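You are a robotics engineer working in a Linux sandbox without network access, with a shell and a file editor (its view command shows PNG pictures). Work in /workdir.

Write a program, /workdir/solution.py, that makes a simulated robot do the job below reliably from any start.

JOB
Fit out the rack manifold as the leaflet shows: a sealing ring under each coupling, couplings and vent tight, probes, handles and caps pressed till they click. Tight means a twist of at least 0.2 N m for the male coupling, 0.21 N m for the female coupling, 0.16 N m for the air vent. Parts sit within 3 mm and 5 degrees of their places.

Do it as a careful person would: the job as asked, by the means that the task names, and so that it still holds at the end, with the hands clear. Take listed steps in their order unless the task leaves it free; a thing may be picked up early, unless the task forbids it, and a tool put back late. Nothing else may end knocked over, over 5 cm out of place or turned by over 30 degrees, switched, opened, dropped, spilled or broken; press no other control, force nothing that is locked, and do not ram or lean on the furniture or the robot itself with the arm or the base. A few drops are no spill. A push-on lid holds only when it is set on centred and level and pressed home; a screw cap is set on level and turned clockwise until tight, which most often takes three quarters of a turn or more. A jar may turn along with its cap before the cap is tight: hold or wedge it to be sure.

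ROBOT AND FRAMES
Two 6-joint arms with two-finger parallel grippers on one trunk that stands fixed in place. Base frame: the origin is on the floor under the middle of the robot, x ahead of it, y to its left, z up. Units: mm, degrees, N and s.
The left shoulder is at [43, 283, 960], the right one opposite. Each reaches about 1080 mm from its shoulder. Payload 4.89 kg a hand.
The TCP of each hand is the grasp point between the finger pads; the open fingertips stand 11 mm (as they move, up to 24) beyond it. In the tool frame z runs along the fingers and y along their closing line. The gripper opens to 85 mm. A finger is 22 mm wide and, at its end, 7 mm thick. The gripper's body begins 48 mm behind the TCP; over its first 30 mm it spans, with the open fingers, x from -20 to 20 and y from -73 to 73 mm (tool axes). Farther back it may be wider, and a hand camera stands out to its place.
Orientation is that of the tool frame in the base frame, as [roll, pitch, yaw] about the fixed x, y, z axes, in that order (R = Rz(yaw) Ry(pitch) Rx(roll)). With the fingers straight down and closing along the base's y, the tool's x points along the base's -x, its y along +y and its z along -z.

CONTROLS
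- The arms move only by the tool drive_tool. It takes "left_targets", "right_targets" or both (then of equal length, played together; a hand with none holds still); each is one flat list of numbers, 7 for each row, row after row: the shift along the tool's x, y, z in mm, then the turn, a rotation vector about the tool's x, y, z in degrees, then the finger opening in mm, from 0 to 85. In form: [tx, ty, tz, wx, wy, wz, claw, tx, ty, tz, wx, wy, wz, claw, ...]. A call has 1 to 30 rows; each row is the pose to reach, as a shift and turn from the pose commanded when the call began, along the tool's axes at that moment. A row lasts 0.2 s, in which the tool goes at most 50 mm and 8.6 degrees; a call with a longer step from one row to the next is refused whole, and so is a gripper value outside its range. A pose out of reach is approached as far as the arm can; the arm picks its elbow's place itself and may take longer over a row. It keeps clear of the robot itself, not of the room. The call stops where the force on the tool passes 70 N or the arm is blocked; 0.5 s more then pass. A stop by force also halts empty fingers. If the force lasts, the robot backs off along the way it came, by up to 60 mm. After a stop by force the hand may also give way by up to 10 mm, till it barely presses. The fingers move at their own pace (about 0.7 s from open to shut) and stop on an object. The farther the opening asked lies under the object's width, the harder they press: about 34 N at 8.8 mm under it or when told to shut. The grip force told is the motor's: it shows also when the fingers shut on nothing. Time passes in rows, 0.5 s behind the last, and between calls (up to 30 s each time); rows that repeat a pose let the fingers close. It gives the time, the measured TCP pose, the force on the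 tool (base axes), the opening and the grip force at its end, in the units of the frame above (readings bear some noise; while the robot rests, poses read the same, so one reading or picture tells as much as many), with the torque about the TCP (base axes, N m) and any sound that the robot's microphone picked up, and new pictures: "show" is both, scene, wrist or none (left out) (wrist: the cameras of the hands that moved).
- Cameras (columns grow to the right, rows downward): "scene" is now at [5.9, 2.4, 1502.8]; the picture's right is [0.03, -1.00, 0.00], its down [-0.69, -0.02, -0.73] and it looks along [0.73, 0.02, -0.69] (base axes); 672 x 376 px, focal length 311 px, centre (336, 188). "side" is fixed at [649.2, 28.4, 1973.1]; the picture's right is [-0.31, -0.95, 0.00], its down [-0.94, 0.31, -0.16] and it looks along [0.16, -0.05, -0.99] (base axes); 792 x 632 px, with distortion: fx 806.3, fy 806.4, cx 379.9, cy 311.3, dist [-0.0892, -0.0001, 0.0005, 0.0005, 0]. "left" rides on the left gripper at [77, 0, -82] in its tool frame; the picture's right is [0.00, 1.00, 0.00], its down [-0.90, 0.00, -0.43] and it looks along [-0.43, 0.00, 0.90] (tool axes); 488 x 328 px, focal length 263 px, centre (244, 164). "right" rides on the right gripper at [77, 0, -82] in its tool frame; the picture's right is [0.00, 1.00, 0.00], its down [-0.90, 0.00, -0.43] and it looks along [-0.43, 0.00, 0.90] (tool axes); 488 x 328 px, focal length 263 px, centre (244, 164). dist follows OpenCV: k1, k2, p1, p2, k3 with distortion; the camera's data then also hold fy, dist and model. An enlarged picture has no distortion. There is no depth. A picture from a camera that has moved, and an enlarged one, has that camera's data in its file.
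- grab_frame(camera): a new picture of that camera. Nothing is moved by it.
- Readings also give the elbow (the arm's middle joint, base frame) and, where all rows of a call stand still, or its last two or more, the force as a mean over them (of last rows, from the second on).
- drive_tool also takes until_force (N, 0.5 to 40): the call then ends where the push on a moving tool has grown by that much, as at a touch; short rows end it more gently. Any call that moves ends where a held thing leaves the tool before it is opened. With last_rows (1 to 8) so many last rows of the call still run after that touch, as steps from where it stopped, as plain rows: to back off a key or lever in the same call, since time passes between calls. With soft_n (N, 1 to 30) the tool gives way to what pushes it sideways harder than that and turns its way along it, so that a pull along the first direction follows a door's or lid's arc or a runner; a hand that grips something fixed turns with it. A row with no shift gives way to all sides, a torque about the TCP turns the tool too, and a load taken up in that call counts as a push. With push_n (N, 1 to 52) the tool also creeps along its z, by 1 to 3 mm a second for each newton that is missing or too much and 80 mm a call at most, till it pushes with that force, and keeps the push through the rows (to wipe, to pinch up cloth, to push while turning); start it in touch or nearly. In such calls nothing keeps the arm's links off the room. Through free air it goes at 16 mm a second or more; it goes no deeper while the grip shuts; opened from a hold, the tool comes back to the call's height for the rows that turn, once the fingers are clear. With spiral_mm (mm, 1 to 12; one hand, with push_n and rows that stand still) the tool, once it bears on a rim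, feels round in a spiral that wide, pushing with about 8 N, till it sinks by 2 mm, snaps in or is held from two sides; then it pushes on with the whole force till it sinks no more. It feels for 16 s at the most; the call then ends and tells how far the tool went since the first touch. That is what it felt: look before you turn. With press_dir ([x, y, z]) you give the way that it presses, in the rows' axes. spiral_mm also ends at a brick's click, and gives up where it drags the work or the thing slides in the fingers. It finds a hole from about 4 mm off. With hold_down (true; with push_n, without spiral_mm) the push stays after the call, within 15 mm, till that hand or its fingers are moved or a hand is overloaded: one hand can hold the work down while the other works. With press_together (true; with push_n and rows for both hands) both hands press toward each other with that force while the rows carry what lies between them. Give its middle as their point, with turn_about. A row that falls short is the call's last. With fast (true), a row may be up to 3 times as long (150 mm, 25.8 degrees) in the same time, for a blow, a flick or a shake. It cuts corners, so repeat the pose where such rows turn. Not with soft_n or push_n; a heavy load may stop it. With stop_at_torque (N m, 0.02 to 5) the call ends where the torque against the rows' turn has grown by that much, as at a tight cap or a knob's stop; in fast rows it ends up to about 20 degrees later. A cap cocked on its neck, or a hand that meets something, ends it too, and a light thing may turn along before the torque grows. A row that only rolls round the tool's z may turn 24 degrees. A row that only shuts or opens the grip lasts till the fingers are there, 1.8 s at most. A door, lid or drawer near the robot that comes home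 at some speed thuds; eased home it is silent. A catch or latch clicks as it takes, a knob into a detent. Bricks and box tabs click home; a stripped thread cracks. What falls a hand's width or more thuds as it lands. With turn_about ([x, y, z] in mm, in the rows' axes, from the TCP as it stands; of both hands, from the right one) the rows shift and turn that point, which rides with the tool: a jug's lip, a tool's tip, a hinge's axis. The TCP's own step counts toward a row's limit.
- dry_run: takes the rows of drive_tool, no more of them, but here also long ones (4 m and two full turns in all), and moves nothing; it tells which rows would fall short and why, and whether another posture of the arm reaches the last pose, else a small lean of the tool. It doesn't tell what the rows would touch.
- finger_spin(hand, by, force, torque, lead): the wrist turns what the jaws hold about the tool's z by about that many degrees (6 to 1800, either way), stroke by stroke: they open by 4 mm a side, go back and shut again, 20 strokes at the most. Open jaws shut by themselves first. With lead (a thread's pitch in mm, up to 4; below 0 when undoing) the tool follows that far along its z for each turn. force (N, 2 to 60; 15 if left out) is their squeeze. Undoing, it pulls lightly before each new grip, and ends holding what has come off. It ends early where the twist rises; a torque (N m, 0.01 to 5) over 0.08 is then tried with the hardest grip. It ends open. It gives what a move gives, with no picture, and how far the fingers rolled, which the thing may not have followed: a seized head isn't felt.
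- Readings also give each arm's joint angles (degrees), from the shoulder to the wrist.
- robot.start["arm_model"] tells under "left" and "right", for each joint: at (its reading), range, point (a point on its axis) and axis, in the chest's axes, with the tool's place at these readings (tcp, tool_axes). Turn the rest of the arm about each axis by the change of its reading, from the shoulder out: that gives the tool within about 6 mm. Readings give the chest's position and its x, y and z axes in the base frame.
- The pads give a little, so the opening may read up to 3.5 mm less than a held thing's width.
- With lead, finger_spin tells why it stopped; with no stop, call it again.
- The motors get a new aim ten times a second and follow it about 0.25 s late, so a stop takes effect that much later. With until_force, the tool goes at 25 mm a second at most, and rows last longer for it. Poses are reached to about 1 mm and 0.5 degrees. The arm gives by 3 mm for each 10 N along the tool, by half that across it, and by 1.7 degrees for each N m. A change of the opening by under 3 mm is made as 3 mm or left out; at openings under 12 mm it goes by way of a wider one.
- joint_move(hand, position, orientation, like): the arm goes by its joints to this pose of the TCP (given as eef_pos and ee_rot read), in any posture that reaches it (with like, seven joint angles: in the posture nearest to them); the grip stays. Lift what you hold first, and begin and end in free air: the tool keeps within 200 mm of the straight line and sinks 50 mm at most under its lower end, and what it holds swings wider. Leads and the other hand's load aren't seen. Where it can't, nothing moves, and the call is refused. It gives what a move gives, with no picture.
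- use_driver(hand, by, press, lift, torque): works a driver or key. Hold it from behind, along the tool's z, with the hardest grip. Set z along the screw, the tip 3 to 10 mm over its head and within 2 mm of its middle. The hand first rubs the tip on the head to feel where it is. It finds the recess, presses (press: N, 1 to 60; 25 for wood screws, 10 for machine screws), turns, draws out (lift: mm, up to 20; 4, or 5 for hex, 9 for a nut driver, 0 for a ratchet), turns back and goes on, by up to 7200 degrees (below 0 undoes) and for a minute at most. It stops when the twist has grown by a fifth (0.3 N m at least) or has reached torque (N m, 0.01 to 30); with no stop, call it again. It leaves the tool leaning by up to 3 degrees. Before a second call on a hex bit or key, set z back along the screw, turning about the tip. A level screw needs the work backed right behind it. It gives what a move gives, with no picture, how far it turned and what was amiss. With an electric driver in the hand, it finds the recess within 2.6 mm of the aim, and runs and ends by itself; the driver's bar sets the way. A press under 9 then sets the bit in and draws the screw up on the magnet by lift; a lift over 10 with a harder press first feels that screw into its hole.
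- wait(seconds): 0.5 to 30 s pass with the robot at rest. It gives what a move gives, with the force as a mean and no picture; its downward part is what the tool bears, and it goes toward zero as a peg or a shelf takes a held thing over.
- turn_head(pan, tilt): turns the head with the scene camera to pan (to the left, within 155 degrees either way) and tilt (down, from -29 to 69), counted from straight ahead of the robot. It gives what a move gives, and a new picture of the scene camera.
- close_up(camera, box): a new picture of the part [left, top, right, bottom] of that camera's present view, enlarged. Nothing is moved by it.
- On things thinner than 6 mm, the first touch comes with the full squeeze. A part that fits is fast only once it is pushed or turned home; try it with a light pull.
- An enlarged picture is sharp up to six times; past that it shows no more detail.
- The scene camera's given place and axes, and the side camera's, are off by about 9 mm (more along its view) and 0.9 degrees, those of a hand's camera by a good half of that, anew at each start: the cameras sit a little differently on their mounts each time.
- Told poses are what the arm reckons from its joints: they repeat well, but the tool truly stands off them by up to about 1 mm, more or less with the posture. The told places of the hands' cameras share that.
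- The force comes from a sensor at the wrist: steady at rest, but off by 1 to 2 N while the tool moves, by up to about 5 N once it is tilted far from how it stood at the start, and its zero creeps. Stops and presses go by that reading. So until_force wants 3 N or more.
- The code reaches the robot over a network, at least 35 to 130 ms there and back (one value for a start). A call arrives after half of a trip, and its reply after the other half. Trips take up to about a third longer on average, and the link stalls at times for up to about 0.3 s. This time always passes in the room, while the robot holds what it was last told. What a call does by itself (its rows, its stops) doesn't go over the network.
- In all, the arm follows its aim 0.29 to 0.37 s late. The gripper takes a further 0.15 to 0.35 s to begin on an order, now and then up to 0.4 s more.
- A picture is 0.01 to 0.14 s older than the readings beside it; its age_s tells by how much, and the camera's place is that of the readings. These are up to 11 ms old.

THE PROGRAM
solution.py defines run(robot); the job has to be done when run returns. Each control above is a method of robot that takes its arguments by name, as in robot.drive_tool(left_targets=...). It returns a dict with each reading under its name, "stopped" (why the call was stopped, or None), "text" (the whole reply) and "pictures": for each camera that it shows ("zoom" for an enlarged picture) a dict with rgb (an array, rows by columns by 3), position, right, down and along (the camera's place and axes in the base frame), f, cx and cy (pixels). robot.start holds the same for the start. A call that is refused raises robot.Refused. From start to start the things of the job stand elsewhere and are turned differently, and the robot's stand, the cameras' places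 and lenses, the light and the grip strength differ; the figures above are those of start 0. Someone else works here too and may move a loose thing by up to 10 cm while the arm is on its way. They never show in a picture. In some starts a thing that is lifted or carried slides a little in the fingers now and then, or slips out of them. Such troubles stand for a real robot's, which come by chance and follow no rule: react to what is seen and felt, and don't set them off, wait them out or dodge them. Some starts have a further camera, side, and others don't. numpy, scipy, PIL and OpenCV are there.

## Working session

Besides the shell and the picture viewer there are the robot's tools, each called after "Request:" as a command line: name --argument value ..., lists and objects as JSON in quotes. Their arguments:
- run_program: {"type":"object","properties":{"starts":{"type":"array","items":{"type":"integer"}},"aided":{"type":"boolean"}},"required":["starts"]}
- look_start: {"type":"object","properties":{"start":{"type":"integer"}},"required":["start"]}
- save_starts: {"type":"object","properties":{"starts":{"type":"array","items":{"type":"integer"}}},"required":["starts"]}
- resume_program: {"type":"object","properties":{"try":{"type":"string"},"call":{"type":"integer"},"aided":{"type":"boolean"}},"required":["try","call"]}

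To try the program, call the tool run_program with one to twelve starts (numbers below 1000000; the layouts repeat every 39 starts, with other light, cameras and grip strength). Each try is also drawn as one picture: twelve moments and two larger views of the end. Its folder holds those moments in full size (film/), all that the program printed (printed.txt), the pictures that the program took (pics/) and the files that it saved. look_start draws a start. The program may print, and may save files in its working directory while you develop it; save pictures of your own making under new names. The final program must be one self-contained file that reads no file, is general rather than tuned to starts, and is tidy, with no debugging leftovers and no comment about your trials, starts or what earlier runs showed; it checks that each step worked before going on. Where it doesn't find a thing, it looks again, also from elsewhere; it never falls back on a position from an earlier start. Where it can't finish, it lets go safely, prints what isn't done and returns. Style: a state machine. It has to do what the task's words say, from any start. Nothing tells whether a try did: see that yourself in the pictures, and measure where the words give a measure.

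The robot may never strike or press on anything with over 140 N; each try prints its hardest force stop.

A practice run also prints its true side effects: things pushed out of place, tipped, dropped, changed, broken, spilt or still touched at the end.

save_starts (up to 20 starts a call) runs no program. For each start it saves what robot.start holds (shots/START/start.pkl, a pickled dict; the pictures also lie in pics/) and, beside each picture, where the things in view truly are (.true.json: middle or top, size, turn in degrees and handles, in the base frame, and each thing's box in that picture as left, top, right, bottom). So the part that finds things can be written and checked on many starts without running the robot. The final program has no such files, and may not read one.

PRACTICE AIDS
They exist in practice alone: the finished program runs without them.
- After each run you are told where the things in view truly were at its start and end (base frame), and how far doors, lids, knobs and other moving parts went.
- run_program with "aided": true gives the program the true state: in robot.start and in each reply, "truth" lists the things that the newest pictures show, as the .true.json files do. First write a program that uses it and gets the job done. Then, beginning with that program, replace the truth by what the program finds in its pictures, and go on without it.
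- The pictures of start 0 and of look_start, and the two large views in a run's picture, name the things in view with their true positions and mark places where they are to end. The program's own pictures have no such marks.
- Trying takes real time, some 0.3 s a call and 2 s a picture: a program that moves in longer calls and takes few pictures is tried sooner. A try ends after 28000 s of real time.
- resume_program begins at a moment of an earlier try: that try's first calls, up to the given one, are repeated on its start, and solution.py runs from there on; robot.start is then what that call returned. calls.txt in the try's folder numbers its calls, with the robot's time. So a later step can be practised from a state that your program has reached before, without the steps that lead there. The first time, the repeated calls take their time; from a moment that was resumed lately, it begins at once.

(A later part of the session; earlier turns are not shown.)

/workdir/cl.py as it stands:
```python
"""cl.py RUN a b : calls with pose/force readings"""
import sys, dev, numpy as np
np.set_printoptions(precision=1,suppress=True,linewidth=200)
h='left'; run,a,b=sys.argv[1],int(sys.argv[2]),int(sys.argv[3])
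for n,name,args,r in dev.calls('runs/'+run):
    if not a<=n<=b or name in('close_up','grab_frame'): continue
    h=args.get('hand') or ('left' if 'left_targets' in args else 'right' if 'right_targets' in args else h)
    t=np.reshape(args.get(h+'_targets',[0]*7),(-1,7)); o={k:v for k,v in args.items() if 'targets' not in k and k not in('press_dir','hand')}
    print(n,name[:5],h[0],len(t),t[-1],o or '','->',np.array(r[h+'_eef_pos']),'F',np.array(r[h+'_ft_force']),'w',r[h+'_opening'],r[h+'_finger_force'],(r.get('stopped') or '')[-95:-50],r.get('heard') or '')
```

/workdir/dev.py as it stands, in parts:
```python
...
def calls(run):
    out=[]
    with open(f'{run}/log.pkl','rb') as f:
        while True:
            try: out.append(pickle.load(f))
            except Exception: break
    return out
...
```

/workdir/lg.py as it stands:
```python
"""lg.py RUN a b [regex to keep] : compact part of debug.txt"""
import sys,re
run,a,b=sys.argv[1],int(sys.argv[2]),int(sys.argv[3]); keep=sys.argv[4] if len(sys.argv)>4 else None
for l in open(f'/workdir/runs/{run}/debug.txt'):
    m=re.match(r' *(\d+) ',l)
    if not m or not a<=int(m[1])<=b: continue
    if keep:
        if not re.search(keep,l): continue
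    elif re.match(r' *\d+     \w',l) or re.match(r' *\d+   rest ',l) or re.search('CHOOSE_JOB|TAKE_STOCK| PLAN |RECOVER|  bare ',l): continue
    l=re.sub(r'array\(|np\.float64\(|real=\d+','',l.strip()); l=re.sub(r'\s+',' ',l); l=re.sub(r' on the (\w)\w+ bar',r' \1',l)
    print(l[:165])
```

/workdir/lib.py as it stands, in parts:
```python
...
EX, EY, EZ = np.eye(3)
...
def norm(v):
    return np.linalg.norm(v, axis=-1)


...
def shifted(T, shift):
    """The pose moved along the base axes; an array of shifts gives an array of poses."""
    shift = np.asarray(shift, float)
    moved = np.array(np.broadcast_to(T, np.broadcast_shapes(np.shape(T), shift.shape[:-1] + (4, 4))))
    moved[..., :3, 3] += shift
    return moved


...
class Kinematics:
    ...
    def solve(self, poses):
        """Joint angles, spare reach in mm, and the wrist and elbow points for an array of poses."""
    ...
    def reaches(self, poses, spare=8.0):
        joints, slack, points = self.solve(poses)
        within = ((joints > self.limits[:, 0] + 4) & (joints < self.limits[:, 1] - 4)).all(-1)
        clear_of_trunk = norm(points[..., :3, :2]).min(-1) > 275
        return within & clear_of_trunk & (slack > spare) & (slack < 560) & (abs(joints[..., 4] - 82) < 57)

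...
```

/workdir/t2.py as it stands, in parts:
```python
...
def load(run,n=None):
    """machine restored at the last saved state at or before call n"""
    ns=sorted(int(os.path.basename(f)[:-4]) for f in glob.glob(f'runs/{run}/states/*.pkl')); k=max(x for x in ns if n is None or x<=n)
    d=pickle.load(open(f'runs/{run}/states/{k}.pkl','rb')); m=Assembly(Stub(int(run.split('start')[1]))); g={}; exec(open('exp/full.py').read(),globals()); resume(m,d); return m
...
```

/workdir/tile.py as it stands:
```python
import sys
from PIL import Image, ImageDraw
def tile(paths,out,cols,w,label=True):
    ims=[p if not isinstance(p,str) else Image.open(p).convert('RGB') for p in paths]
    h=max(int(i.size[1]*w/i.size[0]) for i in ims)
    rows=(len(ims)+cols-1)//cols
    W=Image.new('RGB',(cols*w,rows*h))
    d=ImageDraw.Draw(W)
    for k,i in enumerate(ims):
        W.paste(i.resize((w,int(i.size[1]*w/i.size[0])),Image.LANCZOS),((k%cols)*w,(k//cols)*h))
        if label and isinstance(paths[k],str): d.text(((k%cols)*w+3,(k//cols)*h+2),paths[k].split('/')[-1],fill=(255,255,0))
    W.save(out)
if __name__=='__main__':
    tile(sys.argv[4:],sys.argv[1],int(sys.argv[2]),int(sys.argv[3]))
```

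```bash
cd /workdir && python3 lg.py 030_start51 755 900 | cut -c1-170 | head -70; python3 cl.py 030_start51 774 792 | cut -c1-190
```

```text
756 ends white probe 0.70 0.25 q 0.67 0.62
756 located white probe ([677.19, 262.92, 748.95]), [-0.4 , -0.92, 0. ]), 0.67)
756 FIT left t=1475 
758 place white probe r [ 0.31 -0.49 0. ] q 0.97
760 pre-grasp white probe q 0.75 seen 1.00 moved 0.7 turn 1.7
766 grip white probe width 17.7 of 18 force 25.1 tilt 30 cost 5.6 patch on pad [ 0. -0. -1.5] miss [-0.68 -0.09 0.05]
769 in hand white probe q 0.29 near 0.42 far 0.42 shift 1.6 [-0.7 -0.02 -0.02] axis [-0.61 -0.17 -1.03]
772 in hand white probe q 0.40 near 0.61 far 0.58 shift 1.7 [-0.68 -0.05 0.18] axis [-0.84 -0.23 -1.41]
774 in hand white probe q 0.61 near 0.61 far 0.60 shift 0.1 [-0.14 -0.02 0.13] axis [-0.03 -0.04 -0.04]
779 lowered white probe r left 17.8 of 19.8 [0.14 0.55] F [ 1. -1.5 3.2]
781 lowered white probe r left 14.8 of 19.8 [-0.06 0.35] F [ 1.9 -1.4 2.6]
782 lowered white probe r left 5.7 of 19.8 [-0.36 -1.15] F [ 1.6 -2.1 3.3] it sank and bears again, or is
786 FEEL_SEAT left white probe r t=1530 
790 top white probe r proud -inf
791 SETBACK FEEL_SEAT white probe r | the white probe r does not sit in its place
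791 SEARCH left t=1546 
805 identify [491.73 97.55 746.02] [('red large cap', 0.24), 0.75))]
805 identify [562.69 39.85 746.02] [('red large cap', 0.48), 0.7)), ('red handle', 0.38), 0.83)), ('red small cap', 0.63), 0.47))]
805 identify [536.51 86.45 746.02] []
805 identify [534.82 46.09 746.02] []
805 identify [552.05 31.11 746.02] [('red large cap', 0.5), 0.97)), ('red handle', 0.21), 0.82))]
805 identify [523.18 87.32 746.02] [('white probe', 0.18), 0.28))]
805 identify [561.14 11.42 746.02] [('white probe', 0.35), 0.3))]
805 identify [577.89 2.27 778.02] [('white probe', 0.43), 0.46))]
805 identify [524.79 63.48 746.02] [('white probe', 0.17), 0.51))]
805 identify [594.22 -15.33 766.02] [('white probe', 0.26), 0.77))]
805 identify [573.78 -10.29 746.02] [('white probe', 0.28), 0.76))]
805 identify [625.77 -39.41 746.02] [('white probe', 0.03), 0.6))]
805 identify [603.27 -32.47 746.02] [('white probe', 0.2), 0.6))]
805 identify [502.47 103.03 746.02] [('white probe', 0.17), 0.55))]
805 ends white probe 0.38 0.23 q 0.43 0.33
805 LOCATE left white probe r t=1556 
807 SETBACK LOCATE white probe r | the manifold has been moved
807 SPOT_MANIFOLD left t=1567 
809 scene score 0.57
812 scene score 0.51
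815 scene score 0.00
818 scene score 0.56
820 scene score 0.49
824 scene score 0.00
824 SURVEY right t=1599 
828 manifold score 0.44 [17.87 23.21 0. 0. -0. 0.49]
866 fixtures [('tray', [728., 386.]), 6), ('tray', [ 798., -230.]), 0), ('carton', [950., 570.]), -4), ('carton', [780., 579.]), 3), ('carton', [ 780., -480.]), -2),
866 LOCATE right white probe r t=1665 
872 gone red small cap [569.19 44.75 762.69] q -0.33 was 0.63
872 gone white probe [570.87 21.83 791.07] q -0.24 was 0.43
872 located white probe False
872 LOCATE right white probe r t=1674 
881 ends white probe 0.67 0.23 q 0.62 0.62
881 located white probe ([861.45, 216.57, 748.95]), [-0.3 , 0.95, -0. ]), 0.59)
881 FIT left t=1690 
883 place white probe r [-2.62 -5.02 0. ] q 0.26
885 place white probe r [-0.67 2.72 0. ] q 0.26
887 place white probe r [4.68 1.73 0. ] q 0.21
887 SETBACK FIT white probe r | the place for the white probe r is not where it was
887 SPOT_MANIFOLD left t=1700 
890 scene score 0.56
893 scene score 0.54
896 scene score 0.38
899 scene score 0.57
775 drive l 2 [-8.5 -0.   5.2  0.   0.   0.   9. ]  -> [654.  -15.3 865.8] F [ 1.5 -1.6  2.5] w 17.7 25.2  
776 drive l 2 [ 0.1  0.3 -0.2  0.  -0.1 -0.1  9. ]  -> [654.  -15.2 865.8] F [ 1.6 -1.8  2.4] w 17.7 24.2  
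777 drive l 2 [ 0.1  0.3 -0.2  0.1 -0.2 -0.1  9. ]  -> [654.  -15.2 865.8] F [ 1.7 -1.5  2.8] w 17.7 24.7  
778 drive l 2 [ 0.1  0.3 -0.2  0.1 -0.2 -0.1  9. ]  -> [655.  -15.1 865.6] F [ 1.  -1.5  2.8] w 17.7 24.8  
779 drive l 28 [-23.6  -0.1  14.7   0.    0.    0.    9. ] {'until_force': 4} -> [654.7 -15.1 858.2] F [ 1.  -1.5  3.2] w 17.7 25.1  much as was asked; the commanded pose now li 
780 drive l 5 [0. 0. 0. 0. 0. 0. 9.] {'push_n': 10} -> [654.6 -15.4 854.3] F [ 1.2 -1.3  7.4] w 17.7 24.7  
781 drive l 1 [ 2.5  0.  -1.6  0.   0.   0.   9. ]  -> [654.5 -15.3 855.2] F [ 1.9 -1.4  2.6] w 17.7 25.0  
782 drive l 2 [0. 0. 0. 0. 0. 0. 9.] {'push_n': 10, 'spiral_mm': 4} -> [654.2 -16.8 846.1] F [ 1.6 -2.1  3.3] w 17.7 24.8  it sank and bears again, or is held from two 
783 drive l 2 [ 0.   0.   0.   0.   0.   0.  27.7]  -> [654.2 -16.8 846.2] F [ 1.5 -1.8  2.7] w 27.6 0.0  
784 drive l 30 [  53.1 -214.8   78.2    0.     0.     0.    27.7]  -> [468.6 120.6 852.4] F [13.  -8.5 -4. ] w 29.6 6.2  
785 drive l 4 [  5.3 -21.5   7.8   0.    0.    0.   27.7]  -> [450.1 134.2 853.4] F [ 13.4 -10.   -3.9] w 29.9 6.8  
786 drive l 3 [ 29.7   0.  -17.1   0.    0.    0.   27.7]  -> [446.  136.4 888.3] F [ 1.6 -1.8  1.9] w 27.6 0.0  
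787 drive l 15 [-26.4 235.9 -81.1  -1.2 -60.1   2.1   0. ]  -> [658.1   3.2 905.1] F [ 0.2 -1.5  0.6] w 0.0 23.9  
788 drive l 2 [0. 0. 8. 0. 0. 0. 0.]  -> [658.   3. 898.] F [-0.1 -1.5  0.9] w 0.0 23.7  
789 drive l 30 [ 0.   0.  35.7  0.   0.   0.   0. ] {'until_force': 4} -> [658.1   3.  861.7] F [-0.1 -1.7  0.5] w 0.0 24.1  
790 drive l 10 [ 0.   0.  11.9  0.   0.   0.   0. ] {'until_force': 4} -> [658.    2.9 850.5] F [-0.2 -1.5  0.7] w 0.0 24.0  
791 drive l 3 [  0.   0. -30.   0.   0.   0.   0.]  -> [657.9   2.9 880.1] F [ 0.2 -1.5 -0.2] w 0.0 24.0  
792 drive l 6 [ 64.9 -28.6 -87.3 -11.8  -2.6  14.9  85. ]  -> [647.7  73.4 967.7] F [ 0.4 -1.7  0.8] w 85.3 0.0  
```

```bash
cd /workdir && cat src/l_handling.py
```

```text
# ---------------------------------------------------------------------------
# Taking parts and setting them down
# ---------------------------------------------------------------------------

def look_before_taking(arm, part):
    """Makes sure that the part is still there; an upright one is measured once more."""
    view = arm.camera.close_up(part.middle, 2 * part.shape.radius + 35)
    sights = arm.world.sights([view], part.middle, part)
    if not sights or judge(part.shape, part.pose, sights)[1] < 0.3:
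        return
    upright = part.pose[2, 2] > 0.9999
    T = refine(part.shape, part.pose, sights, FLAT) if upright else arm.world.settle(part, part.pose, sights)[0]
    quality, seen = judge(part.shape, T, sights)
    moved = norm(view.project(apply(T, part.shape.middle)) - view.project(part.middle)) / view.scale(part.middle)
    if DEBUG: log('  pre-grasp', part.name, 'q %.2f seen %.2f moved %.1f' % (quality, seen, moved), 'turn %.1f' % angle_between(T[:3, 2], part.pose[:3, 2]))
    if quality < 0.25 or moved > 3 or angle_between(T[:3, 2], part.pose[:3, 2]) > 10:
        raise Setback(f"the {part.name} is not where it was")
    if upright and seen > 0.7:
        part.pose = T


def still_holds(arm):
    return arm.load is not None and abs(arm.opening - arm.grip_width) < 4 and arm.reading("finger_force") > 6


def fit_load(part, before, tool, view):
    """The pose of a held part in one picture; it keeps the known pose unless another fits clearly better."""
    sights = [(view, hidden_from(view, apply(before, part.shape.middle), []))]
    closing = tool[:3, 1]
    axes = frame(before[:3, 2], closing) if abs(before[:3, 2] @ closing) < 0.5 else tool[:3, :3]
    shape = probe("steel") if part.kind is PROBE else part.shape
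    coaxial = abs(before[:3, 2] @ tool[:3, 2]) > 0.995
    slack = (2, 0.5, 3, 1.5, 5, 15)
    near = refine(shape, before, sights, (0.4, 0.3, 3, 0.05, 0.05, 15) if coaxial else slack, (2, 1.5, 1), axes)
    far = refine(shape, before, sights, slack, (5, 4, 3, 2, 1.5, 1), axes)
    qualities = [judge(shape, T, sights)[0] for T in (near, far)]
    T = far if qualities[1] > qualities[0] + 0.12 else near
    ends = [(0, 0, 0), (0, 0, part.shape.high[2])]
    shift = norm(view.project(apply(T, ends)) - view.project(apply(before, ends))).max() / view.scale(T[:3, 3])
    if DEBUG: log('  in hand', part.name, 'q %.2f near %.2f far %.2f' % (judge(shape, before, sights)[0], *qualities), 'shift %.1f' % shift, (apply(T, part.shape.middle) - apply(before, part.shape.middle)) @ tool[:3, :3], 'axis', (T[:3, 2] - before[:3, 2]) @ tool[:3, :3] * 57.3); keep('hand', view, part, before, T, tool)
    return T if max(qualities) > 0.3 and shift > (2.6 if part.kind in RINGS else 1.7) else before


def measure_load(arm, part):
    """Looks at the held part and brings its pose in the hand up to date; tells whether it had slid."""
    if not still_holds(arm):
        raise Setback(f"the {part.name} has slipped")
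    view = arm.camera.close_up(apply(arm.pose @ arm.load.pose, part.shape.middle), 2 * part.shape.radius + 20)
    tool, before = view.gripper[0].pose, view.gripper.pop().pose
    T = fit_load(part, before, tool, view)
    arm.load.pose = inverse(tool) @ T
    return T is not before


def feel_support(arm, T):
    """Touches the surface under the open fingers; returns how much higher it lies than was thought."""
    world = arm.world
    corners = finger_shape(round(arm.opening)).skin(3.0)
    tips = apply(T, corners[corners[:, 2] > corners[:, 2].max() - 0.1])
    drops = np.arange(-1, 14, 0.1)
    under = world.clearance(tips - drops[:, None, None] * EZ, world.known()).min(1) <= 0
    drop = drops[under.argmax()]
    if under.any() and arm.feel(shifted(T, -(drop + 3) * EZ), 4, 1.2):
        error = arm.pose[2, 3] - T[2, 3] + drop
        if DEBUG: log('  support', 'drop %.1f error %.1f' % (drop, error))
        return error if abs(error) < 3 else 0.0
    return 0.0


def take(arm, part, pick):
    arm.travel(shifted(part.pose @ pick.grip, 60 * pick.way_out), pick.opening)
    look_before_taking(arm, part)
    T = part.pose @ pick.grip
    above, is_thin = shifted(T, 60 * pick.way_out), part.kind in RINGS
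    part.failed_closings.append(T[:3, 1])
    arm.glide(shifted(T, 40 * pick.way_out))
    if arm.feel(shifted(T, 2 * is_thin * EZ), 7, 5.0):
        if DEBUG: log('  met', arm.pose[:3, 3] - T[:3, 3], arm.force)
        arm.glide(above)
        raise Setback(f"the fingers met something on their way to the {part.name}")
    if is_thin:
        part.pose = shifted(part.pose, feel_support(arm, T) * EZ)
        T = shifted(part.pose @ pick.grip, -max(pick.grip[2, 3] - finger_tip(pick.hold.width) + 0.4, 0) * EZ)
    arm.settle(T)
    width = arm.set_claw(pick.hold.width - (2 if is_thin else 9))
    if is_thin and arm.reading("finger_force") < 6:
        width = arm.set_claw(pick.hold.width - 6)
    if DEBUG: log('  grip', part.name, 'width', width, 'of', pick.hold.width, 'force', arm.reading('finger_force'), 'tilt %.0f' % angle_between(T[:3, 2], -EZ), 'cost %.1f' % pick.cost, 'patch on pad', apply(inverse(pick.grip), pick.hold.middle) - (0, 0, finger_tip(pick.hold.width)), 'miss', (arm.pose - T)[:3, 3])
    held = inverse(arm.pose) @ part.pose
    held[1, 3] -= apply(held, pick.hold.middle)[1]
    if not -3.5 < width - pick.hold.width < 2 or arm.reading("finger_force") < 6:
        fault = f"the fingers did not close on the {part.name}"
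    else:
        arm.load, arm.grip_width = Thing(part.name, part.shape, held), width
        before = part.pose
        part.lose(part.middle)
        if not arm.feel(shifted(T, 10 * pick.way_out), 10, 4.0):
            part.failed_closings.clear()
            arm.glide(above, step=25.0)
            measure_load(arm, part)
            return
        arm.glide(T)
        arm.load, part.pose, fault = None, before, f"the {part.name} is stuck"
    arm.set_claw(pick.opening)
    arm.glide(above)
    raise Setback(fault)


def let_go(arm, part, gap=7.0):
    """Opens the fingers and takes them straight up, clear of the part."""
    part.pose, arm.load = arm.pose @ arm.load.pose, None
    arm.set_claw(min(arm.opening + 2 * gap, 85))
    top = apply(part.pose, part.shape.corners)[:, 2].max()
    arm.rise(8, 8.0)
    arm.rise(max(top + 32 - arm.aim[2, 3], 10))


def set_down(arm, part, pick, spots):
    """Sets the held part down on one of the spots, the way the pick meant it to rest if it can."""
    grip = inverse(arm.load.pose)
    ups = pick.up, resting_ups(part, grip[None], Rest.LYING)[0], unit(-grip[:3, 2])
    place = next(filter(None, (best_place(arm, part, pick.hold, grip, up, spots, arm.aim) for up in ups)), None)
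    if place is None:
        raise Setback(f"there is no place to set the {part.name} down")
    T = place[0]
    arm.travel(shifted(T, 35 * EZ))
    if measure_load(arm, part):
        T = pose(T[:3, 3], (T @ inverse(grip) @ inverse(arm.load.pose))[:3, :3])
        arm.glide(shifted(T, 35 * EZ))
    if arm.feel(shifted(T, 5 * EZ), 7, 5.0) and arm.pose[2, 3] - T[2, 3] > 12:
        arm.rise(30)
        raise Upset(f"something is in the way of the {part.name}")
    touched = arm.feel(shifted(T, -4 * EZ), 3.5, 1.0)
    if DEBUG: log('  set down', part.name, touched, 'dz %.1f' % (arm.pose[2, 3] - T[2, 3]), 'F', arm.force, 'tilt %.0f' % angle_between(T[:3, 2], -EZ), T[:3, 3])
    let_go(arm, part)
    part.times_laid += 1


def abandon(arm, part):
    """Lowers the held part onto whatever is under it and lets it go there."""
    arm.feel(shifted(arm.aim, (arm.world.level - arm.aim[2, 3]) * EZ), 5, 5.0)
    let_go(arm, part)
    part.lose(part.middle)
```

```bash
cd /workdir && cat src/b_kinematics.py; grep -n "within_reach\|\.rise(" src/*.py | cut -c1-150; python3 - <<'E'
import dev
for n,name,a,r in dev.calls('runs/030_start51'):
    if n in (774,779,782,783,784): print(n,r['left_joint angles'],r['left_ee_rot'],r['left_eef_pos'])
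E
```

```text
# ---------------------------------------------------------------------------
# Arm kinematics
# ---------------------------------------------------------------------------

class Kinematics:
    """Closed-form model of one arm in its elbow-up posture; the left arm mirrors the right."""

    def __init__(self, model, chest):
        point, axis = np.array(model["point"]), np.array(model["axis"])
        self.mirror = np.array([1.0, -np.sign(point[0, 1]), 1.0])
        self.base = (point[0] + chest) * self.mirror
        self.limits = np.array(model["range"])[[0, 1, 3, 4, 5, 6]]
        across = unit(axis[1])
        in_plane = lambda v: norm(v - (v @ across) * across)
        self.upper = in_plane(point[3] - point[1])
        self.fore = in_plane(point[4] - point[3])
        self.side = abs((point[5] - point[0]) @ across)
        self.wrist_side = abs((point[5] - point[4]) @ across)
        tcp = np.array(model["tcp"])
        self.wrist = abs((tcp - point[5]) @ unit(axis[5]))
        self.hand = abs((tcp - point[5]) @ unit(axis[6]))

    def solve(self, poses):
        """Joint angles, spare reach in mm, and the wrist and elbow points for an array of poses."""
        T = np.asarray(poses)
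        x, z = T[..., :3, 0] * self.mirror, T[..., :3, 2] * self.mirror
        centre = T[..., :3, 3] * self.mirror - self.hand * z - self.base
        span = np.maximum(norm(centre[..., :2]), self.side + 1)
        q1 = np.arctan2(centre[..., 1], centre[..., 0]) - np.arcsin(self.side / span)
        out = np.stack([np.cos(q1), np.sin(q1), 0 * q1], -1)
        across = np.cross(EZ, out)
        q5 = np.arccos(np.clip((z * across).sum(-1), -1, 1))
        link = unit(np.cross(z, across))
        pitch = np.arctan2(-link[..., 2], (link * out).sum(-1))
        knuckle = centre - self.wrist * link
        r, h = (knuckle * out).sum(-1), knuckle[..., 2]
        reach = np.hypot(r, h)
        bend = (reach ** 2 - self.upper ** 2 - self.fore ** 2) / (2 * self.upper * self.fore)
        q3 = np.arccos(np.clip(bend, -1, 1))
        q2 = np.arctan2(r, h) - np.arctan2(self.fore * np.sin(q3), self.upper + self.fore * np.cos(q3))
        q6 = np.arctan2((np.cross(-link, x) * z).sum(-1), -(link * x).sum(-1))
        joints = np.degrees(np.stack([q1, q2, q3, q2 + q3 - pitch, q5, q6], -1))
        elbow = self.upper * (np.sin(q2)[..., None] * out + np.cos(q2)[..., None] * EZ)
        points = np.stack([centre, knuckle, knuckle - self.wrist_side * across, elbow], -2)
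        return joints, self.upper + self.fore - reach, (points + self.base) * self.mirror

    def reaches(self, poses, spare=8.0):
        joints, slack, points = self.solve(poses)
        within = ((joints > self.limits[:, 0] + 4) & (joints < self.limits[:, 1] - 4)).all(-1)
        clear_of_trunk = norm(points[..., :3, :2]).min(-1) > 275
        return within & clear_of_trunk & (slack > spare) & (slack < 560) & (abs(joints[..., 4] - 82) < 57)

    def forward(self, joints):
        q1, q2, q3, q4, q5, q6 = joints
        out = heading(q1)
        across = np.cross(EZ, out)
        ray = lambda a: math.sin(math.radians(a)) * out + math.cos(math.radians(a)) * EZ
        link = ray(q2 + q3 - q4 + 90)
        z = turn(link, 90 - q5) @ -ray(q2 + q3 - q4)
        x = turn(z, q6) @ -link
        position = (self.base + self.upper * ray(q2) + self.fore * ray(q2 + q3) + self.side * across
                    + self.wrist * link + self.hand * z)
        x, z = x * self.mirror, z * self.mirror
        return pose(position * self.mirror, np.stack([x, np.cross(z, x), z], -1))

src/h_arm.py:255:        self.glide(self.within_reach(shifted(self.aim, height * EZ), 3), claw=claw, step=step)
src/h_arm.py:257:    def within_reach(self, T, spare=15.0):
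src/j_survey.py:116:            arm.rise(30)
src/j_survey.py:133:        arm.rise(30)
src/j_survey.py:150:        arm.travel(arm.within_reach(pose(spot + ahead * out + aside * side - distance * R[:, 2], R)), 85)
src/l_handling.py:116:    arm.rise(8, 8.0)
src/l_handling.py:117:    arm.rise(max(top + 32 - arm.aim[2, 3], 10))
src/l_handling.py:133:        arm.rise(30)
src/m_mounting.py:121:    arm.rise(65)
src/m_mounting.py:199:    arm.rise(job.depth + 15)
src/m_mounting.py:225:    arm.rise(40)
src/n_machine.py:324:            arm.rise(30)
src/n_machine.py:327:            arm.rise(30)
src/n_machine.py:333:        arm.rise(15)
src/n_machine.py:345:        self.arm.rise(6, 6.0)
src/n_machine.py:353:        self.arm.rise(30)
src/n_machine.py:368:            arm.feel(arm.within_reach(shifted(arm.aim, 50 * EZ), 3), 12, 5.0)Traceback (most recent call last):
  File "<stdin>", line 3, in <module>
KeyError: 'left_joint angles'
```

```bash
cd /workdir && cat > e_tmp.py <<'E'
from t2 import *
m=load('030_start51',756); arm=m.arms[0]
for n,name,a,r in calls('runs/030_start51'):
    if n in (779,782,783,784):
        m.link.readings.update({k:v for k,v in r.items() if k!='pictures'}); T=arm.pose
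        j,s,p=arm.model.solve(shifted(T,8*EZ)); print(n,r['left_joint angles'],j.round(1),round(float(s)),norm(p[:3,:2]).round(),arm.model.reaches(shifted(T,8*EZ),3))
print(arm.model.limits.T)
# census: sideways parts of rises in earlier runs
E
python3 e_tmp.py; grep -n "def best_fit" -A32 src/k_grips.py
```

```text
779 [39.8, 62.8, 0.0, 43.2, 68.3, 138.4, -44.0] [ 39.9  62.4  42.8  67.5 138.4 -43.9] 56 [652. 578. 639.] True
782 [40.4, 63.8, 0.0, 43.8, 68.6, 140.1, -43.5] [ 40.4  63.5  43.3  67.8 140.2 -43.5] 57 [647. 575. 635.] False
783 [40.4, 63.8, 0.0, 43.8, 68.6, 140.1, -43.5] [ 40.4  63.5  43.3  67.8 140.2 -43.5] 57 [647. 575. 635.] False
784 [41.9, 34.9, 0.0, 98.9, 94.5, 139.4, -42.5] [ 41.9  34.2  98.5  93.4 139.4 -42.4] 283 [428. 364. 452.] False
[[-170.  -95.    2.  -66. -170. -175.]
 [ 170.  112.  164.  273.  170.  175.]]
219:def best_fit(arm, part, hold, grip, seats, start):
220-    """Among the part's seated poses, the tool pose that is free, and its cost."""
221-    others, opening = arm.world.known(part), min(hold.width + 10, 85)
222-    poses = seats @ grip
223-    costs = arm.effort(poses, start) / 3 + (np.maximum(abs(arm.model.solve(poses)[0][:, 4] - 90) - 35, 0) / 20) ** 2
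224-    usable = np.flatnonzero(arm.model.reaches(poses, 4) & arm.model.reaches(shifted(poses, 35 * EZ), 3))
225-    best = None
226-    for k in usable[np.argsort(costs[usable])]:
227-        if best and costs[k] > best[1]:
228-            break
229-        room = arm.room(shifted(poses[k], np.outer((0, 15, 35), EZ)), opening, others, spacing=7.0, fingers=False).min()
230-        tips = arm.world.gaps(apply(poses[k], finger_shape(round(opening)).skin(3.0)), others, 6.0).min()
231-        cost = costs[k] + max(12 - room, 0) / 3
232-        if room > 4 and tips > 0.8 and (best is None or cost < best[1]):
233-            best = poses[k], cost
234-    return best
235-
236-
237-def seats_of(world, job, hold, grip):
238-    """The poses in which the part may end in its place; a ring is let go with the fingertips just over the lip."""
239-    seat = world.manifold.pose @ job.seat
240-    if job.kind in RINGS:
241-        seat = shifted(seat, (job.mouth - job.home + max(0.7 + finger_tip(hold.width) - grip[2, 3], 0.3)) * EZ)
242-    return seat @ spins(10 if hold.is_round else 180)
243-
244-
245-def plan_fitting(arm, job, part):
246-    """A pick from which the part can go straight into its place: slanted for a probe, else along its axis."""
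247-    hold = part.kind.holds[0]
248-
249-    def onward(hold, grip, _):
250-        fit = best_fit(arm, part, hold, grip, seats_of(arm.world, job, hold, grip), part.pose @ grip)
251-        return None if fit is None else fit[1] / 3
```

```bash
cd /workdir; sed -n '110,260p' src/g_world.py; grep -n "^def inspect" -A60 src/j_survey.py
```

```text
                part.pose, part.quality = T, quality
        T = self.rested(part)
        if T is not None:
            afloat, T = (refine(part.shape, T, sights, slack, (2, 1.5, 1)) for slack in (LEVEL, FLAT))
            alone = self.gaps(apply(T, part.shape.skin(4.0)) + 3 * EZ, self.known(part)).min() > 2.5
            quality = judge(part.shape, afloat, sights)[0]
            if DEBUG: log('  rest', part.name, apply(T, part.shape.middle) - part.middle, 'lean %.1f' % angle_between(T[2, :3], part.pose[2, :3]), 'q %.2f -> %.2f' % (part.quality, quality), alone)
            if quality > part.quality - (0.25 if alone else 0.07):
                part.pose, part.quality = T, quality
        if part.kind in CAPS and sights and is_reversed(part, sights):
            part.pose = part.pose @ part.end_for_end()

    def displaced(self, view):
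        """The fixed things in whose place this view shows bare table."""
        hand = cover(view, [apply(t.pose, piece.corners) for t in view.gripper for piece in t.shape.pieces], 4)
        bare = (view.contrasts["table"] > 0.5) & (view.colours[..., 1] > 0.55) & ~hand
        for thing in [self.manifold] + [fixture for fixture in self.fixtures if fixture.name != "leaflet"]:
            tops = [piece for piece in thing.shape.pieces if piece.half[0] > 50 and piece.half[1] > 15]
            points = np.vstack([piece.middle + (piece.half - (8, 8, 0)) * (level_shifts(1, 0.2) + EZ) for piece in tops])
            share = lookup(bare, view.project(apply(thing.pose, points))).mean()
            if DEBUG and share > 0.01: log('  bare', thing.name, '%.2f' % share)
            if share > (0.25 if thing is self.manifold else 0.15):
                yield thing

    def confirm(self, views):
        """Measures the loose parts that two of these views should show; those that have gone become unknown."""
        for part in self.loose():
            sights = self.sights(views, part.middle, part) if part.pose is not None else []
            sights = [sight for sight in sights if judge(part.shape, part.pose, [sight])[1] > 0.6]
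            if sights:
                T, quality, _ = self.settle(part, part.pose, sights)
                if quality < max(0.4, part.quality - 0.2):
                    if DEBUG: log('  gone', part.name, part.middle, 'q %.2f was %.2f' % (quality, part.quality))
                    part.lose(part.middle)
                elif len(sights) > 1:
                    part.pose, part.quality = T, quality
                    yield part

    def strays(self, view, colour):
        """The patches of a colour that no known thing accounts for, as (size in mm2, place, pixels)."""
        lumps = [apply(t.pose, p.corners) for t in self.known() + view.gripper for p in t.shape.pieces
                 if p.paint in self.MISTAKEN_FOR[colour]]
        scale = view.scale(view.on_level(view.size / 2, self.level))
        mask = (view.contrasts[colour] > 0.6) & ~cover(view, lumps, 2 + 3 * scale)
        count, labels, stats, centres = cv2.connectedComponentsWithStats(mask.astype(np.uint8))
        found, tall = [], [fixture for fixture in self.fixtures if fixture.name != "tray"]
        for k in range(1, count):
            point = view.on_level(centres[k], self.level + 14)
            size = stats[k, cv2.CC_STAT_AREA] / view.scale(point) ** 2
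            if 60 < size < 4000 and self.on_table(point, 0) and self.gaps(point, tall) > -2:
                found.append((size, point, np.argwhere(labels == k)[:, ::-1].astype(np.float32)))
        return found

    def levels_under(self, view, pixel):
        """The heights on which a part at this pixel may rest, from the lowest up."""
        heights = np.arange(self.level + 80, self.level, -1.0)
        points = np.array([view.on_level(pixel, z + 4) - 4 * EZ for z in heights])
        inside = self.gaps(points, [self.manifold] + self.fixtures) < 0.5
        top = heights[inside.argmax()] if inside.any() else self.level
        return sorted({self.level, top} | ({self.level + 10, self.level + 20} if 5 < top - self.level < 25 else set()))

    def identify(self, views, view, pixels, parts):
        """The part and pose that best explain a patch, as (quality, part, pose)."""
        levels = self.levels_under(view, pixels.mean(0))
        centre = view.on_level(pixels.mean(0), levels[-1] + 6)
        outline = cv2.convexHull(pixels)
        reach = np.ptp(pixels, axis=0).max() / view.scale(centre) / 2 + 3
        shifts = level_shifts(reach, 2.2)
        margin = -2.5 * view.scale(centre)
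        shifts = shifts[[cv2.pointPolygonTest(outline, tuple(p), True) > margin for p in view.project(centre + shifts)]]
        sights, results = self.sights(views, centre), []
        for part in parts if sights else []:
            starts = []
            for level in levels:
                for T in part.resting(0, 0, level):
                    middle = view.on_level(pixels.mean(0), apply(T, part.shape.middle)[2])
                    starts.append(shifted(T, middle * (1, 1, 0)))
            fits = [self.settle(part, start, sights) for score, start in search(part.shape, starts, shifts, sights[:2], 3)
                    if score > 0.12]
            if fits:
                if part.kind not in RINGS:
                    fits.append(self.settle(part, max(fits, key=lambda fit: fit[1])[0] @ part.end_for_end(), sights))
                T, quality, seen = max(fits, key=lambda fit: fit[1])
                if 0.25 < quality < 0.7:
                    T, quality, seen = self.settle(part, T, sights, True)
                explained = (lookup(draw(part.shape, T, view, 9)[0], pixels) > 0).mean()
                results.append((quality * min(seen / 0.6, 1), explained, part, T))
        if DEBUG: log('  identify', centre, [(p.name, round(q, 2), round(e, 2)) for q, e, p, T in results])
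        quality, _, part, T = max(results, key=lambda r: r[0] * (0.3 + r[1]), default=(0.0, 0.0, None, None))
        return quality, part, T

    def take_stock(self, views):
        """Brings the loose parts up to date with these close views."""
        settled = list(self.confirm(views))
        for colour in self.MISTAKEN_FOR:
            tried = []
            while open_parts := [p for p in self.loose() if p.colour == colour and p not in settled]:
                patches = [(size, point, view, pixels) for view in views for size, point, pixels in self.strays(view, colour)
                           if all(norm(point - p) > 14 for p in tried) and view.shows(point, 20 * view.scale(point))
                           and len(self.sights(views, point)) > 1]
                if not patches:
                    break
                _, point, view, pixels = max(patches, key=lambda patch: patch[0])
                open_parts.sort(key=lambda p: 0.0 if p.pose is None else norm(p.middle - point), reverse=True)
                quality, part, T = self.identify(views, view, pixels, list({p.kind: p for p in open_parts}.values()))
                if part is not None and quality > (0.4 if part.pose is None else 0.55):
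                    part.pose, part.quality = T, quality
                    settled.append(part)
                else:
                    tried.append(point)
        for part in settled:
            self.tidy(part, views)


def is_reversed(cap, sights):
    """Whether the end of the cap that shows best is open where it should be closed, or the other way round."""
    ends = [(side * cap.pose[:3, 2] @ unit(view.eye - cap.middle), side, view, hidden)
            for view, hidden in sights for side in (-1, 1)]
    facing, side, view, hidden = max(ends, key=lambda end: end[0])
    height, bore = cap.shape.high[2] * (side > 0), BORES[cap.kind]
    shades = []
    for radii in (bore * np.array([0.45, 0.65, 0.85]), [(bore + cap.shape.high[0]) / 2]):
        pixels = view.project(apply(cap.pose, np.vstack([circle(radius, height) for radius in radii])))
        shades.append(sample(view.colours.max(2), pixels)[~lookup(hidden, pixels, True)])
    if facing < 0.3 or min(map(len, shades)) < 20:
        return False
    ratio = np.percentile(shades[0], 15) / np.percentile(shades[1], 40)
    if DEBUG: log('  cap end', cap.name, 'side', side, 'facing %.2f ratio %.2f' % (facing, ratio))
    return (ratio < 0.92) == (side > 0)
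237:def inspect(arm, point):
238-    """Looks closely at a place from two sides and takes stock of the parts there."""
239-    world, views = arm.world, []
240-    for _ in range(2):
241-        arm.travel(arm.vantage(point, 235, [view.eye for view in views[:1]], world.loose()), 85)
242-        whole = arm.camera.picture()
243-        for thing in world.displaced(whole):
244-            raise Upset(f"the {thing.name} has been moved")
245-        spots = [part.middle for part in world.loose() if part.pose is not None and norm(part.middle - point) < 70]
246-        spots += [spot for colour in world.MISTAKEN_FOR for _, spot, _ in world.strays(whole, colour) if norm(spot - point) < 125]
247-        taken = []
248-        for spot in sorted([point] + spots, key=lambda p: norm(p - point))[:9]:
249-            if whole.shows(spot, 25) and not any(view.shows(spot, 34 * view.scale(spot)) for view in taken):
250-                taken.append(arm.camera.close_up(spot, 115))
251-        views += taken
252-    world.take_stock(views)
253-    return views
254-
255-
256-def leads(world, views):
257-    """Places where the views show something that may be one of the missing parts, the likeliest first."""
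258-    colours = {part.colour for part in world.loose() if part.pose is None}
259-    found = [(size, spot, colour) for view in views for colour in colours for size, spot, _ in world.strays(view, colour)]
260-    votes = [sum(min(size, 300) for size, other, paint in found if paint == colour and norm(other - spot) < 20)
261-             / max(sum(view.shows(spot, 20) for view in views), 1) for _, spot, colour in found]
262-    return [found[k][1] for k in np.argsort(votes)[::-1]]
263-
264-
265-def hiding_places(world):
266-    """Places that the overview shows badly: round the manifold and the cartons, and the table's near side."""
267-    spots = [apply(world.manifold.pose, (x, y, 0)) for x in (-100, 100) for y in (-70, 70)]
268-    spots += [apply(carton.pose, (x, 0, 0)) for carton in world.fixtures if carton.name == "carton" for x in (-90, 90)]
269-    spots += [np.array([world.AREA[0, 0] + 60, y, world.level]) for y in (-450, -150, 150, 450)]
270-    return sorted(spots, key=lambda spot: spot[1])
```

```bash
cd /workdir && sed -n '/^class Part/,$p' src/f_parts.py; grep -n "reaches(" src/*.py | sed 's/:  */: /' | cut -c1-170
```

```text
class Part(Thing):
    def __init__(self, kind, colour):
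        super().__init__(f"{colour} {kind.name}", kind.build(colour))
        self.kind, self.colour = kind, colour
        self.quality, self.times_laid, self.failed_closings = 0.0, 0, []
        self.seat = self.last_seen = None

    def lose(self, place):
        self.pose, self.seat, self.quality, self.last_seen = None, None, 0.0, place

    def end_for_end(self):
        """The half turn that swaps its ends and leaves its coloured stretch in place."""
        heights = np.concatenate([piece.corners[:, 2] for piece in self.shape.pieces if piece.paint == self.colour])
        return pose((0, 0, heights.min() + heights.max()), ON_HEAD)

    def resting(self, x, y, level):
        """The poses in which it may rest with its middle over this point."""
        for rest, headings in self.kind.rests:
            height = -((self.shape.corners - self.shape.middle) @ rest[2]).min()
            for yaw in headings:
                yield pose((x, y, level + height), turn(EZ, yaw) @ rest) @ pose(-self.shape.middle)


def make_parts():
    parts = [Part(kind, colour) for kind in (MALE, FEMALE, HANDLE, SMALL_CAP, LARGE_CAP) for colour in BAR_Y]
    pairs = (SMALL_RING, "green"), (LARGE_RING, "orange"), (PROBE, "white")
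    return parts + [Part(VENT, "brass")] + [Part(kind, colour) for kind, colour in pairs * 2]


@dataclass(eq=False)
class Job:
    """One part to be fitted. Home and mouth are the heights of its foot when it is fitted and where it enters."""
    kind: Kind
    colour: str
    port: Port
    home: float
    mouth: float
    needs: object = None
    torque: float = 0.0
    pitch: float = 0.0
    part: Part = None
    clicked: bool = False
    done: bool = False
    setbacks: int = 0
    moves: int = 0
    searches: int = 0
    tries: int = 0

    @property
    def seat(self):
        return pose((self.port.x, self.port.y, self.home))

    @property
    def depth(self):
        return self.mouth - self.home

    def __str__(self):
        return f"{self.colour} {self.kind.name} on the {'return' if self.port.y > 0 else 'supply'} bar"


def make_jobs():
    """The steps in the leaflet's order; threads get one and a half times the twist that counts as tight."""
    small = {c: Job(SMALL_RING, "green", MALE_PORTS[c], 65.0, 66.4) for c in BAR_Y}
    large = {c: Job(LARGE_RING, "orange", FEMALE_PORTS[c], 65.0, 66.4) for c in BAR_Y}
    male = {c: Job(MALE, c, MALE_PORTS[c], 56.5, 67.0, small[c], 1.5 * 0.2, 1.4) for c in BAR_Y}
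    female = {c: Job(FEMALE, c, FEMALE_PORTS[c], 56.5, 67.0, large[c], 1.5 * 0.21, 1.8) for c in BAR_Y}
    return [*small.values(), *large.values(), *male.values(), *female.values(),
            Job(VENT, "brass", VENT_PORT, 54.0, 64.0, None, 1.5 * 0.16, 1.4),
            *(Job(PROBE, "white", WELLS[c], 54.2, 74.0) for c in BAR_Y),
            *(Job(HANDLE, c, VALVES[c], 59.2, 71.0) for c in BAR_Y),
            *(Job(SMALL_CAP, c, MALE_PORTS[c], 98.1, 113.5, male[c]) for c in BAR_Y),
            *(Job(LARGE_CAP, c, FEMALE_PORTS[c], 107.0, 117.5, female[c]) for c in BAR_Y)]
src/b_kinematics.py:48: def reaches(self, poses, spare=8.0):
src/h_arm.py:260: return poses[self.model.reaches(poses, spare).argmax()]
src/h_arm.py:285: yield from itertools.islice((option for option in options if self.model.reaches(option, 4)), 1)
src/h_arm.py:299: if self.model.reaches(np.array(rows), 2).all() and room(rows + halves) > needed:
src/h_arm.py:346: for k in np.argsort(np.where(self.model.reaches(poses, 12), cost, np.inf))[:60]:
src/h_arm.py:347: if self.model.reaches(poses[k], 12) and self.room([poses[k]], 85, self.world.known(), self.load, 22.0) > 12:
src/j_survey.py:93: usable = poses[arm.model.reaches(shifted(poses, 22 * EZ), 3)]
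src/k_grips.py:89: if (arm.model.reaches(poses, 5).all() and load.min() > min(load[0], 1.0) - 0.4
src/k_grips.py:101: usable = arm.model.reaches(poses, 10) & (lowest > 0.25) & np.isfinite(costs)
src/k_grips.py:193: usable = np.flatnonzero(arm.model.reaches(poses, 25) & arm.model.reaches(shifted(poses, 70 * EZ), 15))
src/k_grips.py:224: usable = np.flatnonzero(arm.model.reaches(poses, 4) & arm.model.reaches(shifted(poses, 35 * EZ), 3))
src/m_mounting.py:31: if arm.model.reaches(way, 10).all() and arm.room(way, 54, world.known(), spacing=6.0).min() > 3]
src/m_mounting.py:65: if arm.model.reaches(way, 10).all() and arm.room(way, 54, arm.world.fixtures).min() > 3:
```

```bash
cd /workdir && python3 lg.py 030_start51 1235 1275 | cut -c1-170 | head -30; python3 cl.py 030_start51 1252 1268 | cut -c1-190; cat > t29.py <<'E'
"""where things slipped: tool position, height, rows"""
import dev,sys,glob,numpy as np
for d in sorted(glob.glob('runs/02[347]_start*')+glob.glob('runs/03*_start*')):
    out=[];prev=None
    for n,name,a,r in dev.calls(d):
        if 'left the tool' in (r.get('stopped') or ''):
            h='left' if 'left_targets' in a else 'right'
            out.append(f"{n}:z{r[h+'_eef_pos'][2]-740:.0f}w{prev[h+'_opening']:.0f}")
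        if 'left_opening' in r: prev=r
    if out: print(d[5:].replace('start',''),' '.join(out),end=' | ')
E
python3 t29.py
```

```text
1235 LOCATE right white probe r t=2235 
1244 ends white probe 0.69 0.24 q 0.64 0.62
1244 located white probe ([861.48, 216.44, 748.98]), [-0.3 , 0.96, -0. ]), 0.6)
1244 FIT left t=2250 
1246 place white probe r [-2.53 -4.84 0. ] q 0.28
1248 place white probe r [-0.84 2.98 0. ] q 0.26
1250 place white probe r [1.23 1.1 0. ] q 0.31
1252 pre-grasp white probe q 0.63 seen 1.00 moved 0.3 turn 1.6
1258 grip white probe width 17.7 of 18 force 22.7 tilt 40 cost 6.0 patch on pad [ 2. 0. -1.5] miss [ 0.26 0.84 -0.4 ]
1261 in hand white probe q 0.39 near 0.41 far 0.41 shift 0.5 [ 0.01 -0.01 0.01] axis [-0.52 -0.07 -0.61]
1262 heard snap
1263 in hand white probe q 0.28 near 0.26 far 0.27 shift 0.9 [-0.04 -0.01 -0.24] axis [0.92 0.09 1.12]
1265 heard thud
1265 SETBACK FIT white probe r | the left arm was stopped: stopped in row 2 (left hand): the held thing left the tool; the commanded pose is now the measured one
1265 SEARCH left t=2283 
1275 LOCATE left white probe r t=2295 
1275 SEARCH left t=2295 
1275 SURVEY left t=2295 
1253 drive l 2 [12.9  0.  15.3  0.   0.   0.  30. ]  -> [855.7 234.1 809. ] F [ 0.3 -1.2 -0.3] w 30.4 0.1  
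1254 drive l 8 [25.7  0.  30.6  0.   0.   0.  30. ] {'until_force': 7} -> [855.7 234.2 769.1] F [ 0.  -1.2 -0.5] w 30.4 0.0  
1255 drive l 2 [ 0.2  0.3  0.3  0.  -0.1  0.  30. ]  -> [855.6 234.1 769. ] F [ 0.2 -1.2 -0.7] w 30.4 0.1  
1256 drive l 2 [ 0.2  0.4  0.2  0.  -0.1  0.  30. ]  -> [856.6 234.  767.9] F [ 0.2 -1.1 -0.6] w 30.4 0.1  
1257 drive l 2 [ 0.  -0.1 -0.3  0.  -0.1  0.  30. ]  -> [856.6 234.1 768. ] F [ 0.1 -1.2 -0.7] w 30.4 0.0  
1258 drive l 2 [0. 0. 0. 0. 0. 0. 9.]  -> [856.6 235.2 768. ] F [ 0.  -1.  -0.6] w 17.7 22.7  
1259 drive l 3 [-6.9 -0.6 -7.8 -0.   0.2 -0.   9. ] {'until_force': 10} -> [855.7 234.3 778.8] F [ 0.1 -0.8 -1.5] w 17.7 22.6  
1260 drive l 3 [-32.1   0.  -38.3   0.   -0.   -0.    9. ]  -> [855.6 234.2 828.8] F [ 0.3 -1.2 -1.6] w 17.7 22.5  
1262 drive l 24 [   2.3 -384.7  -64.9    9.7   60.4 -114.6    9. ]  -> [477.  162.6 884.7] F [-0.1 -3.  24.6] w 17.7 23.3  snap
1264 drive l 2 [-7.6  0.   6.5  0.   0.   0.   9. ]  -> [476.3 162.5 874.2] F [-0.4 -2.4 22.2] w 17.7 22.2  
1265 drive l 2 [-2.8  0.   2.5 -0.  -0.5 -0.   9. ]  -> [476.2 162.7 863.9] F [-0.6 -1.9  1.2] w 9.9 1.4  in row 2 (left hand): the held thing left th thud
1266 drive l 12 [  33.    40.5 -133.2   14.3  -30.7  -22.1   85. ]  -> [519.7 240.1 976.3] F [-0.7 -1.6 -1.2] w 84.8 0.1  
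1268 drive l 14 [-90.   92.8  38.7  17.7  18.9 -80.9  85. ]  -> [475.8 351.  911.9] F [ 0.3 -1.5 -0.5] w 84.8 0.0  
023_10 399:z90w23 | 023_12 833:z116w19 1097:z224w50 | 023_14 484:z38w13 485:z48w0 1165:z182w21 1195:z65w21 1220:z61w21 | 023_20 796:z131w32 1107:z57w50 1132:z87w15 | 023_5 363:z147w28 | 023_6 603:z190w28 | 024_24 756:z113w31 854:z124w31 1234:z194w21 1338:z191w21 | 024_26 1122:z121w18 | 024_29 292:z102w24 715:z74w31 | 024_32 581:z152w22 786:z112w29 | 024_34 486:z90w13 | 027_39 286:z127w24 1210:z132w21 | 027_47 236:z151w24 412:z145w28 853:z87w18 | 027_48 792:z113w18 | 027_52 562:z112w29 | 027_62 598:z51w13 | 030_42 418:z53w28 613:z70w28 793:z82w32 | 030_43 637:z69w61 912:z88w18 | 030_45 543:z89w28 768:z63w0 | 030_51 1265:z124w18 | 030_58 390:z94w28 554:z112w23 | 
```

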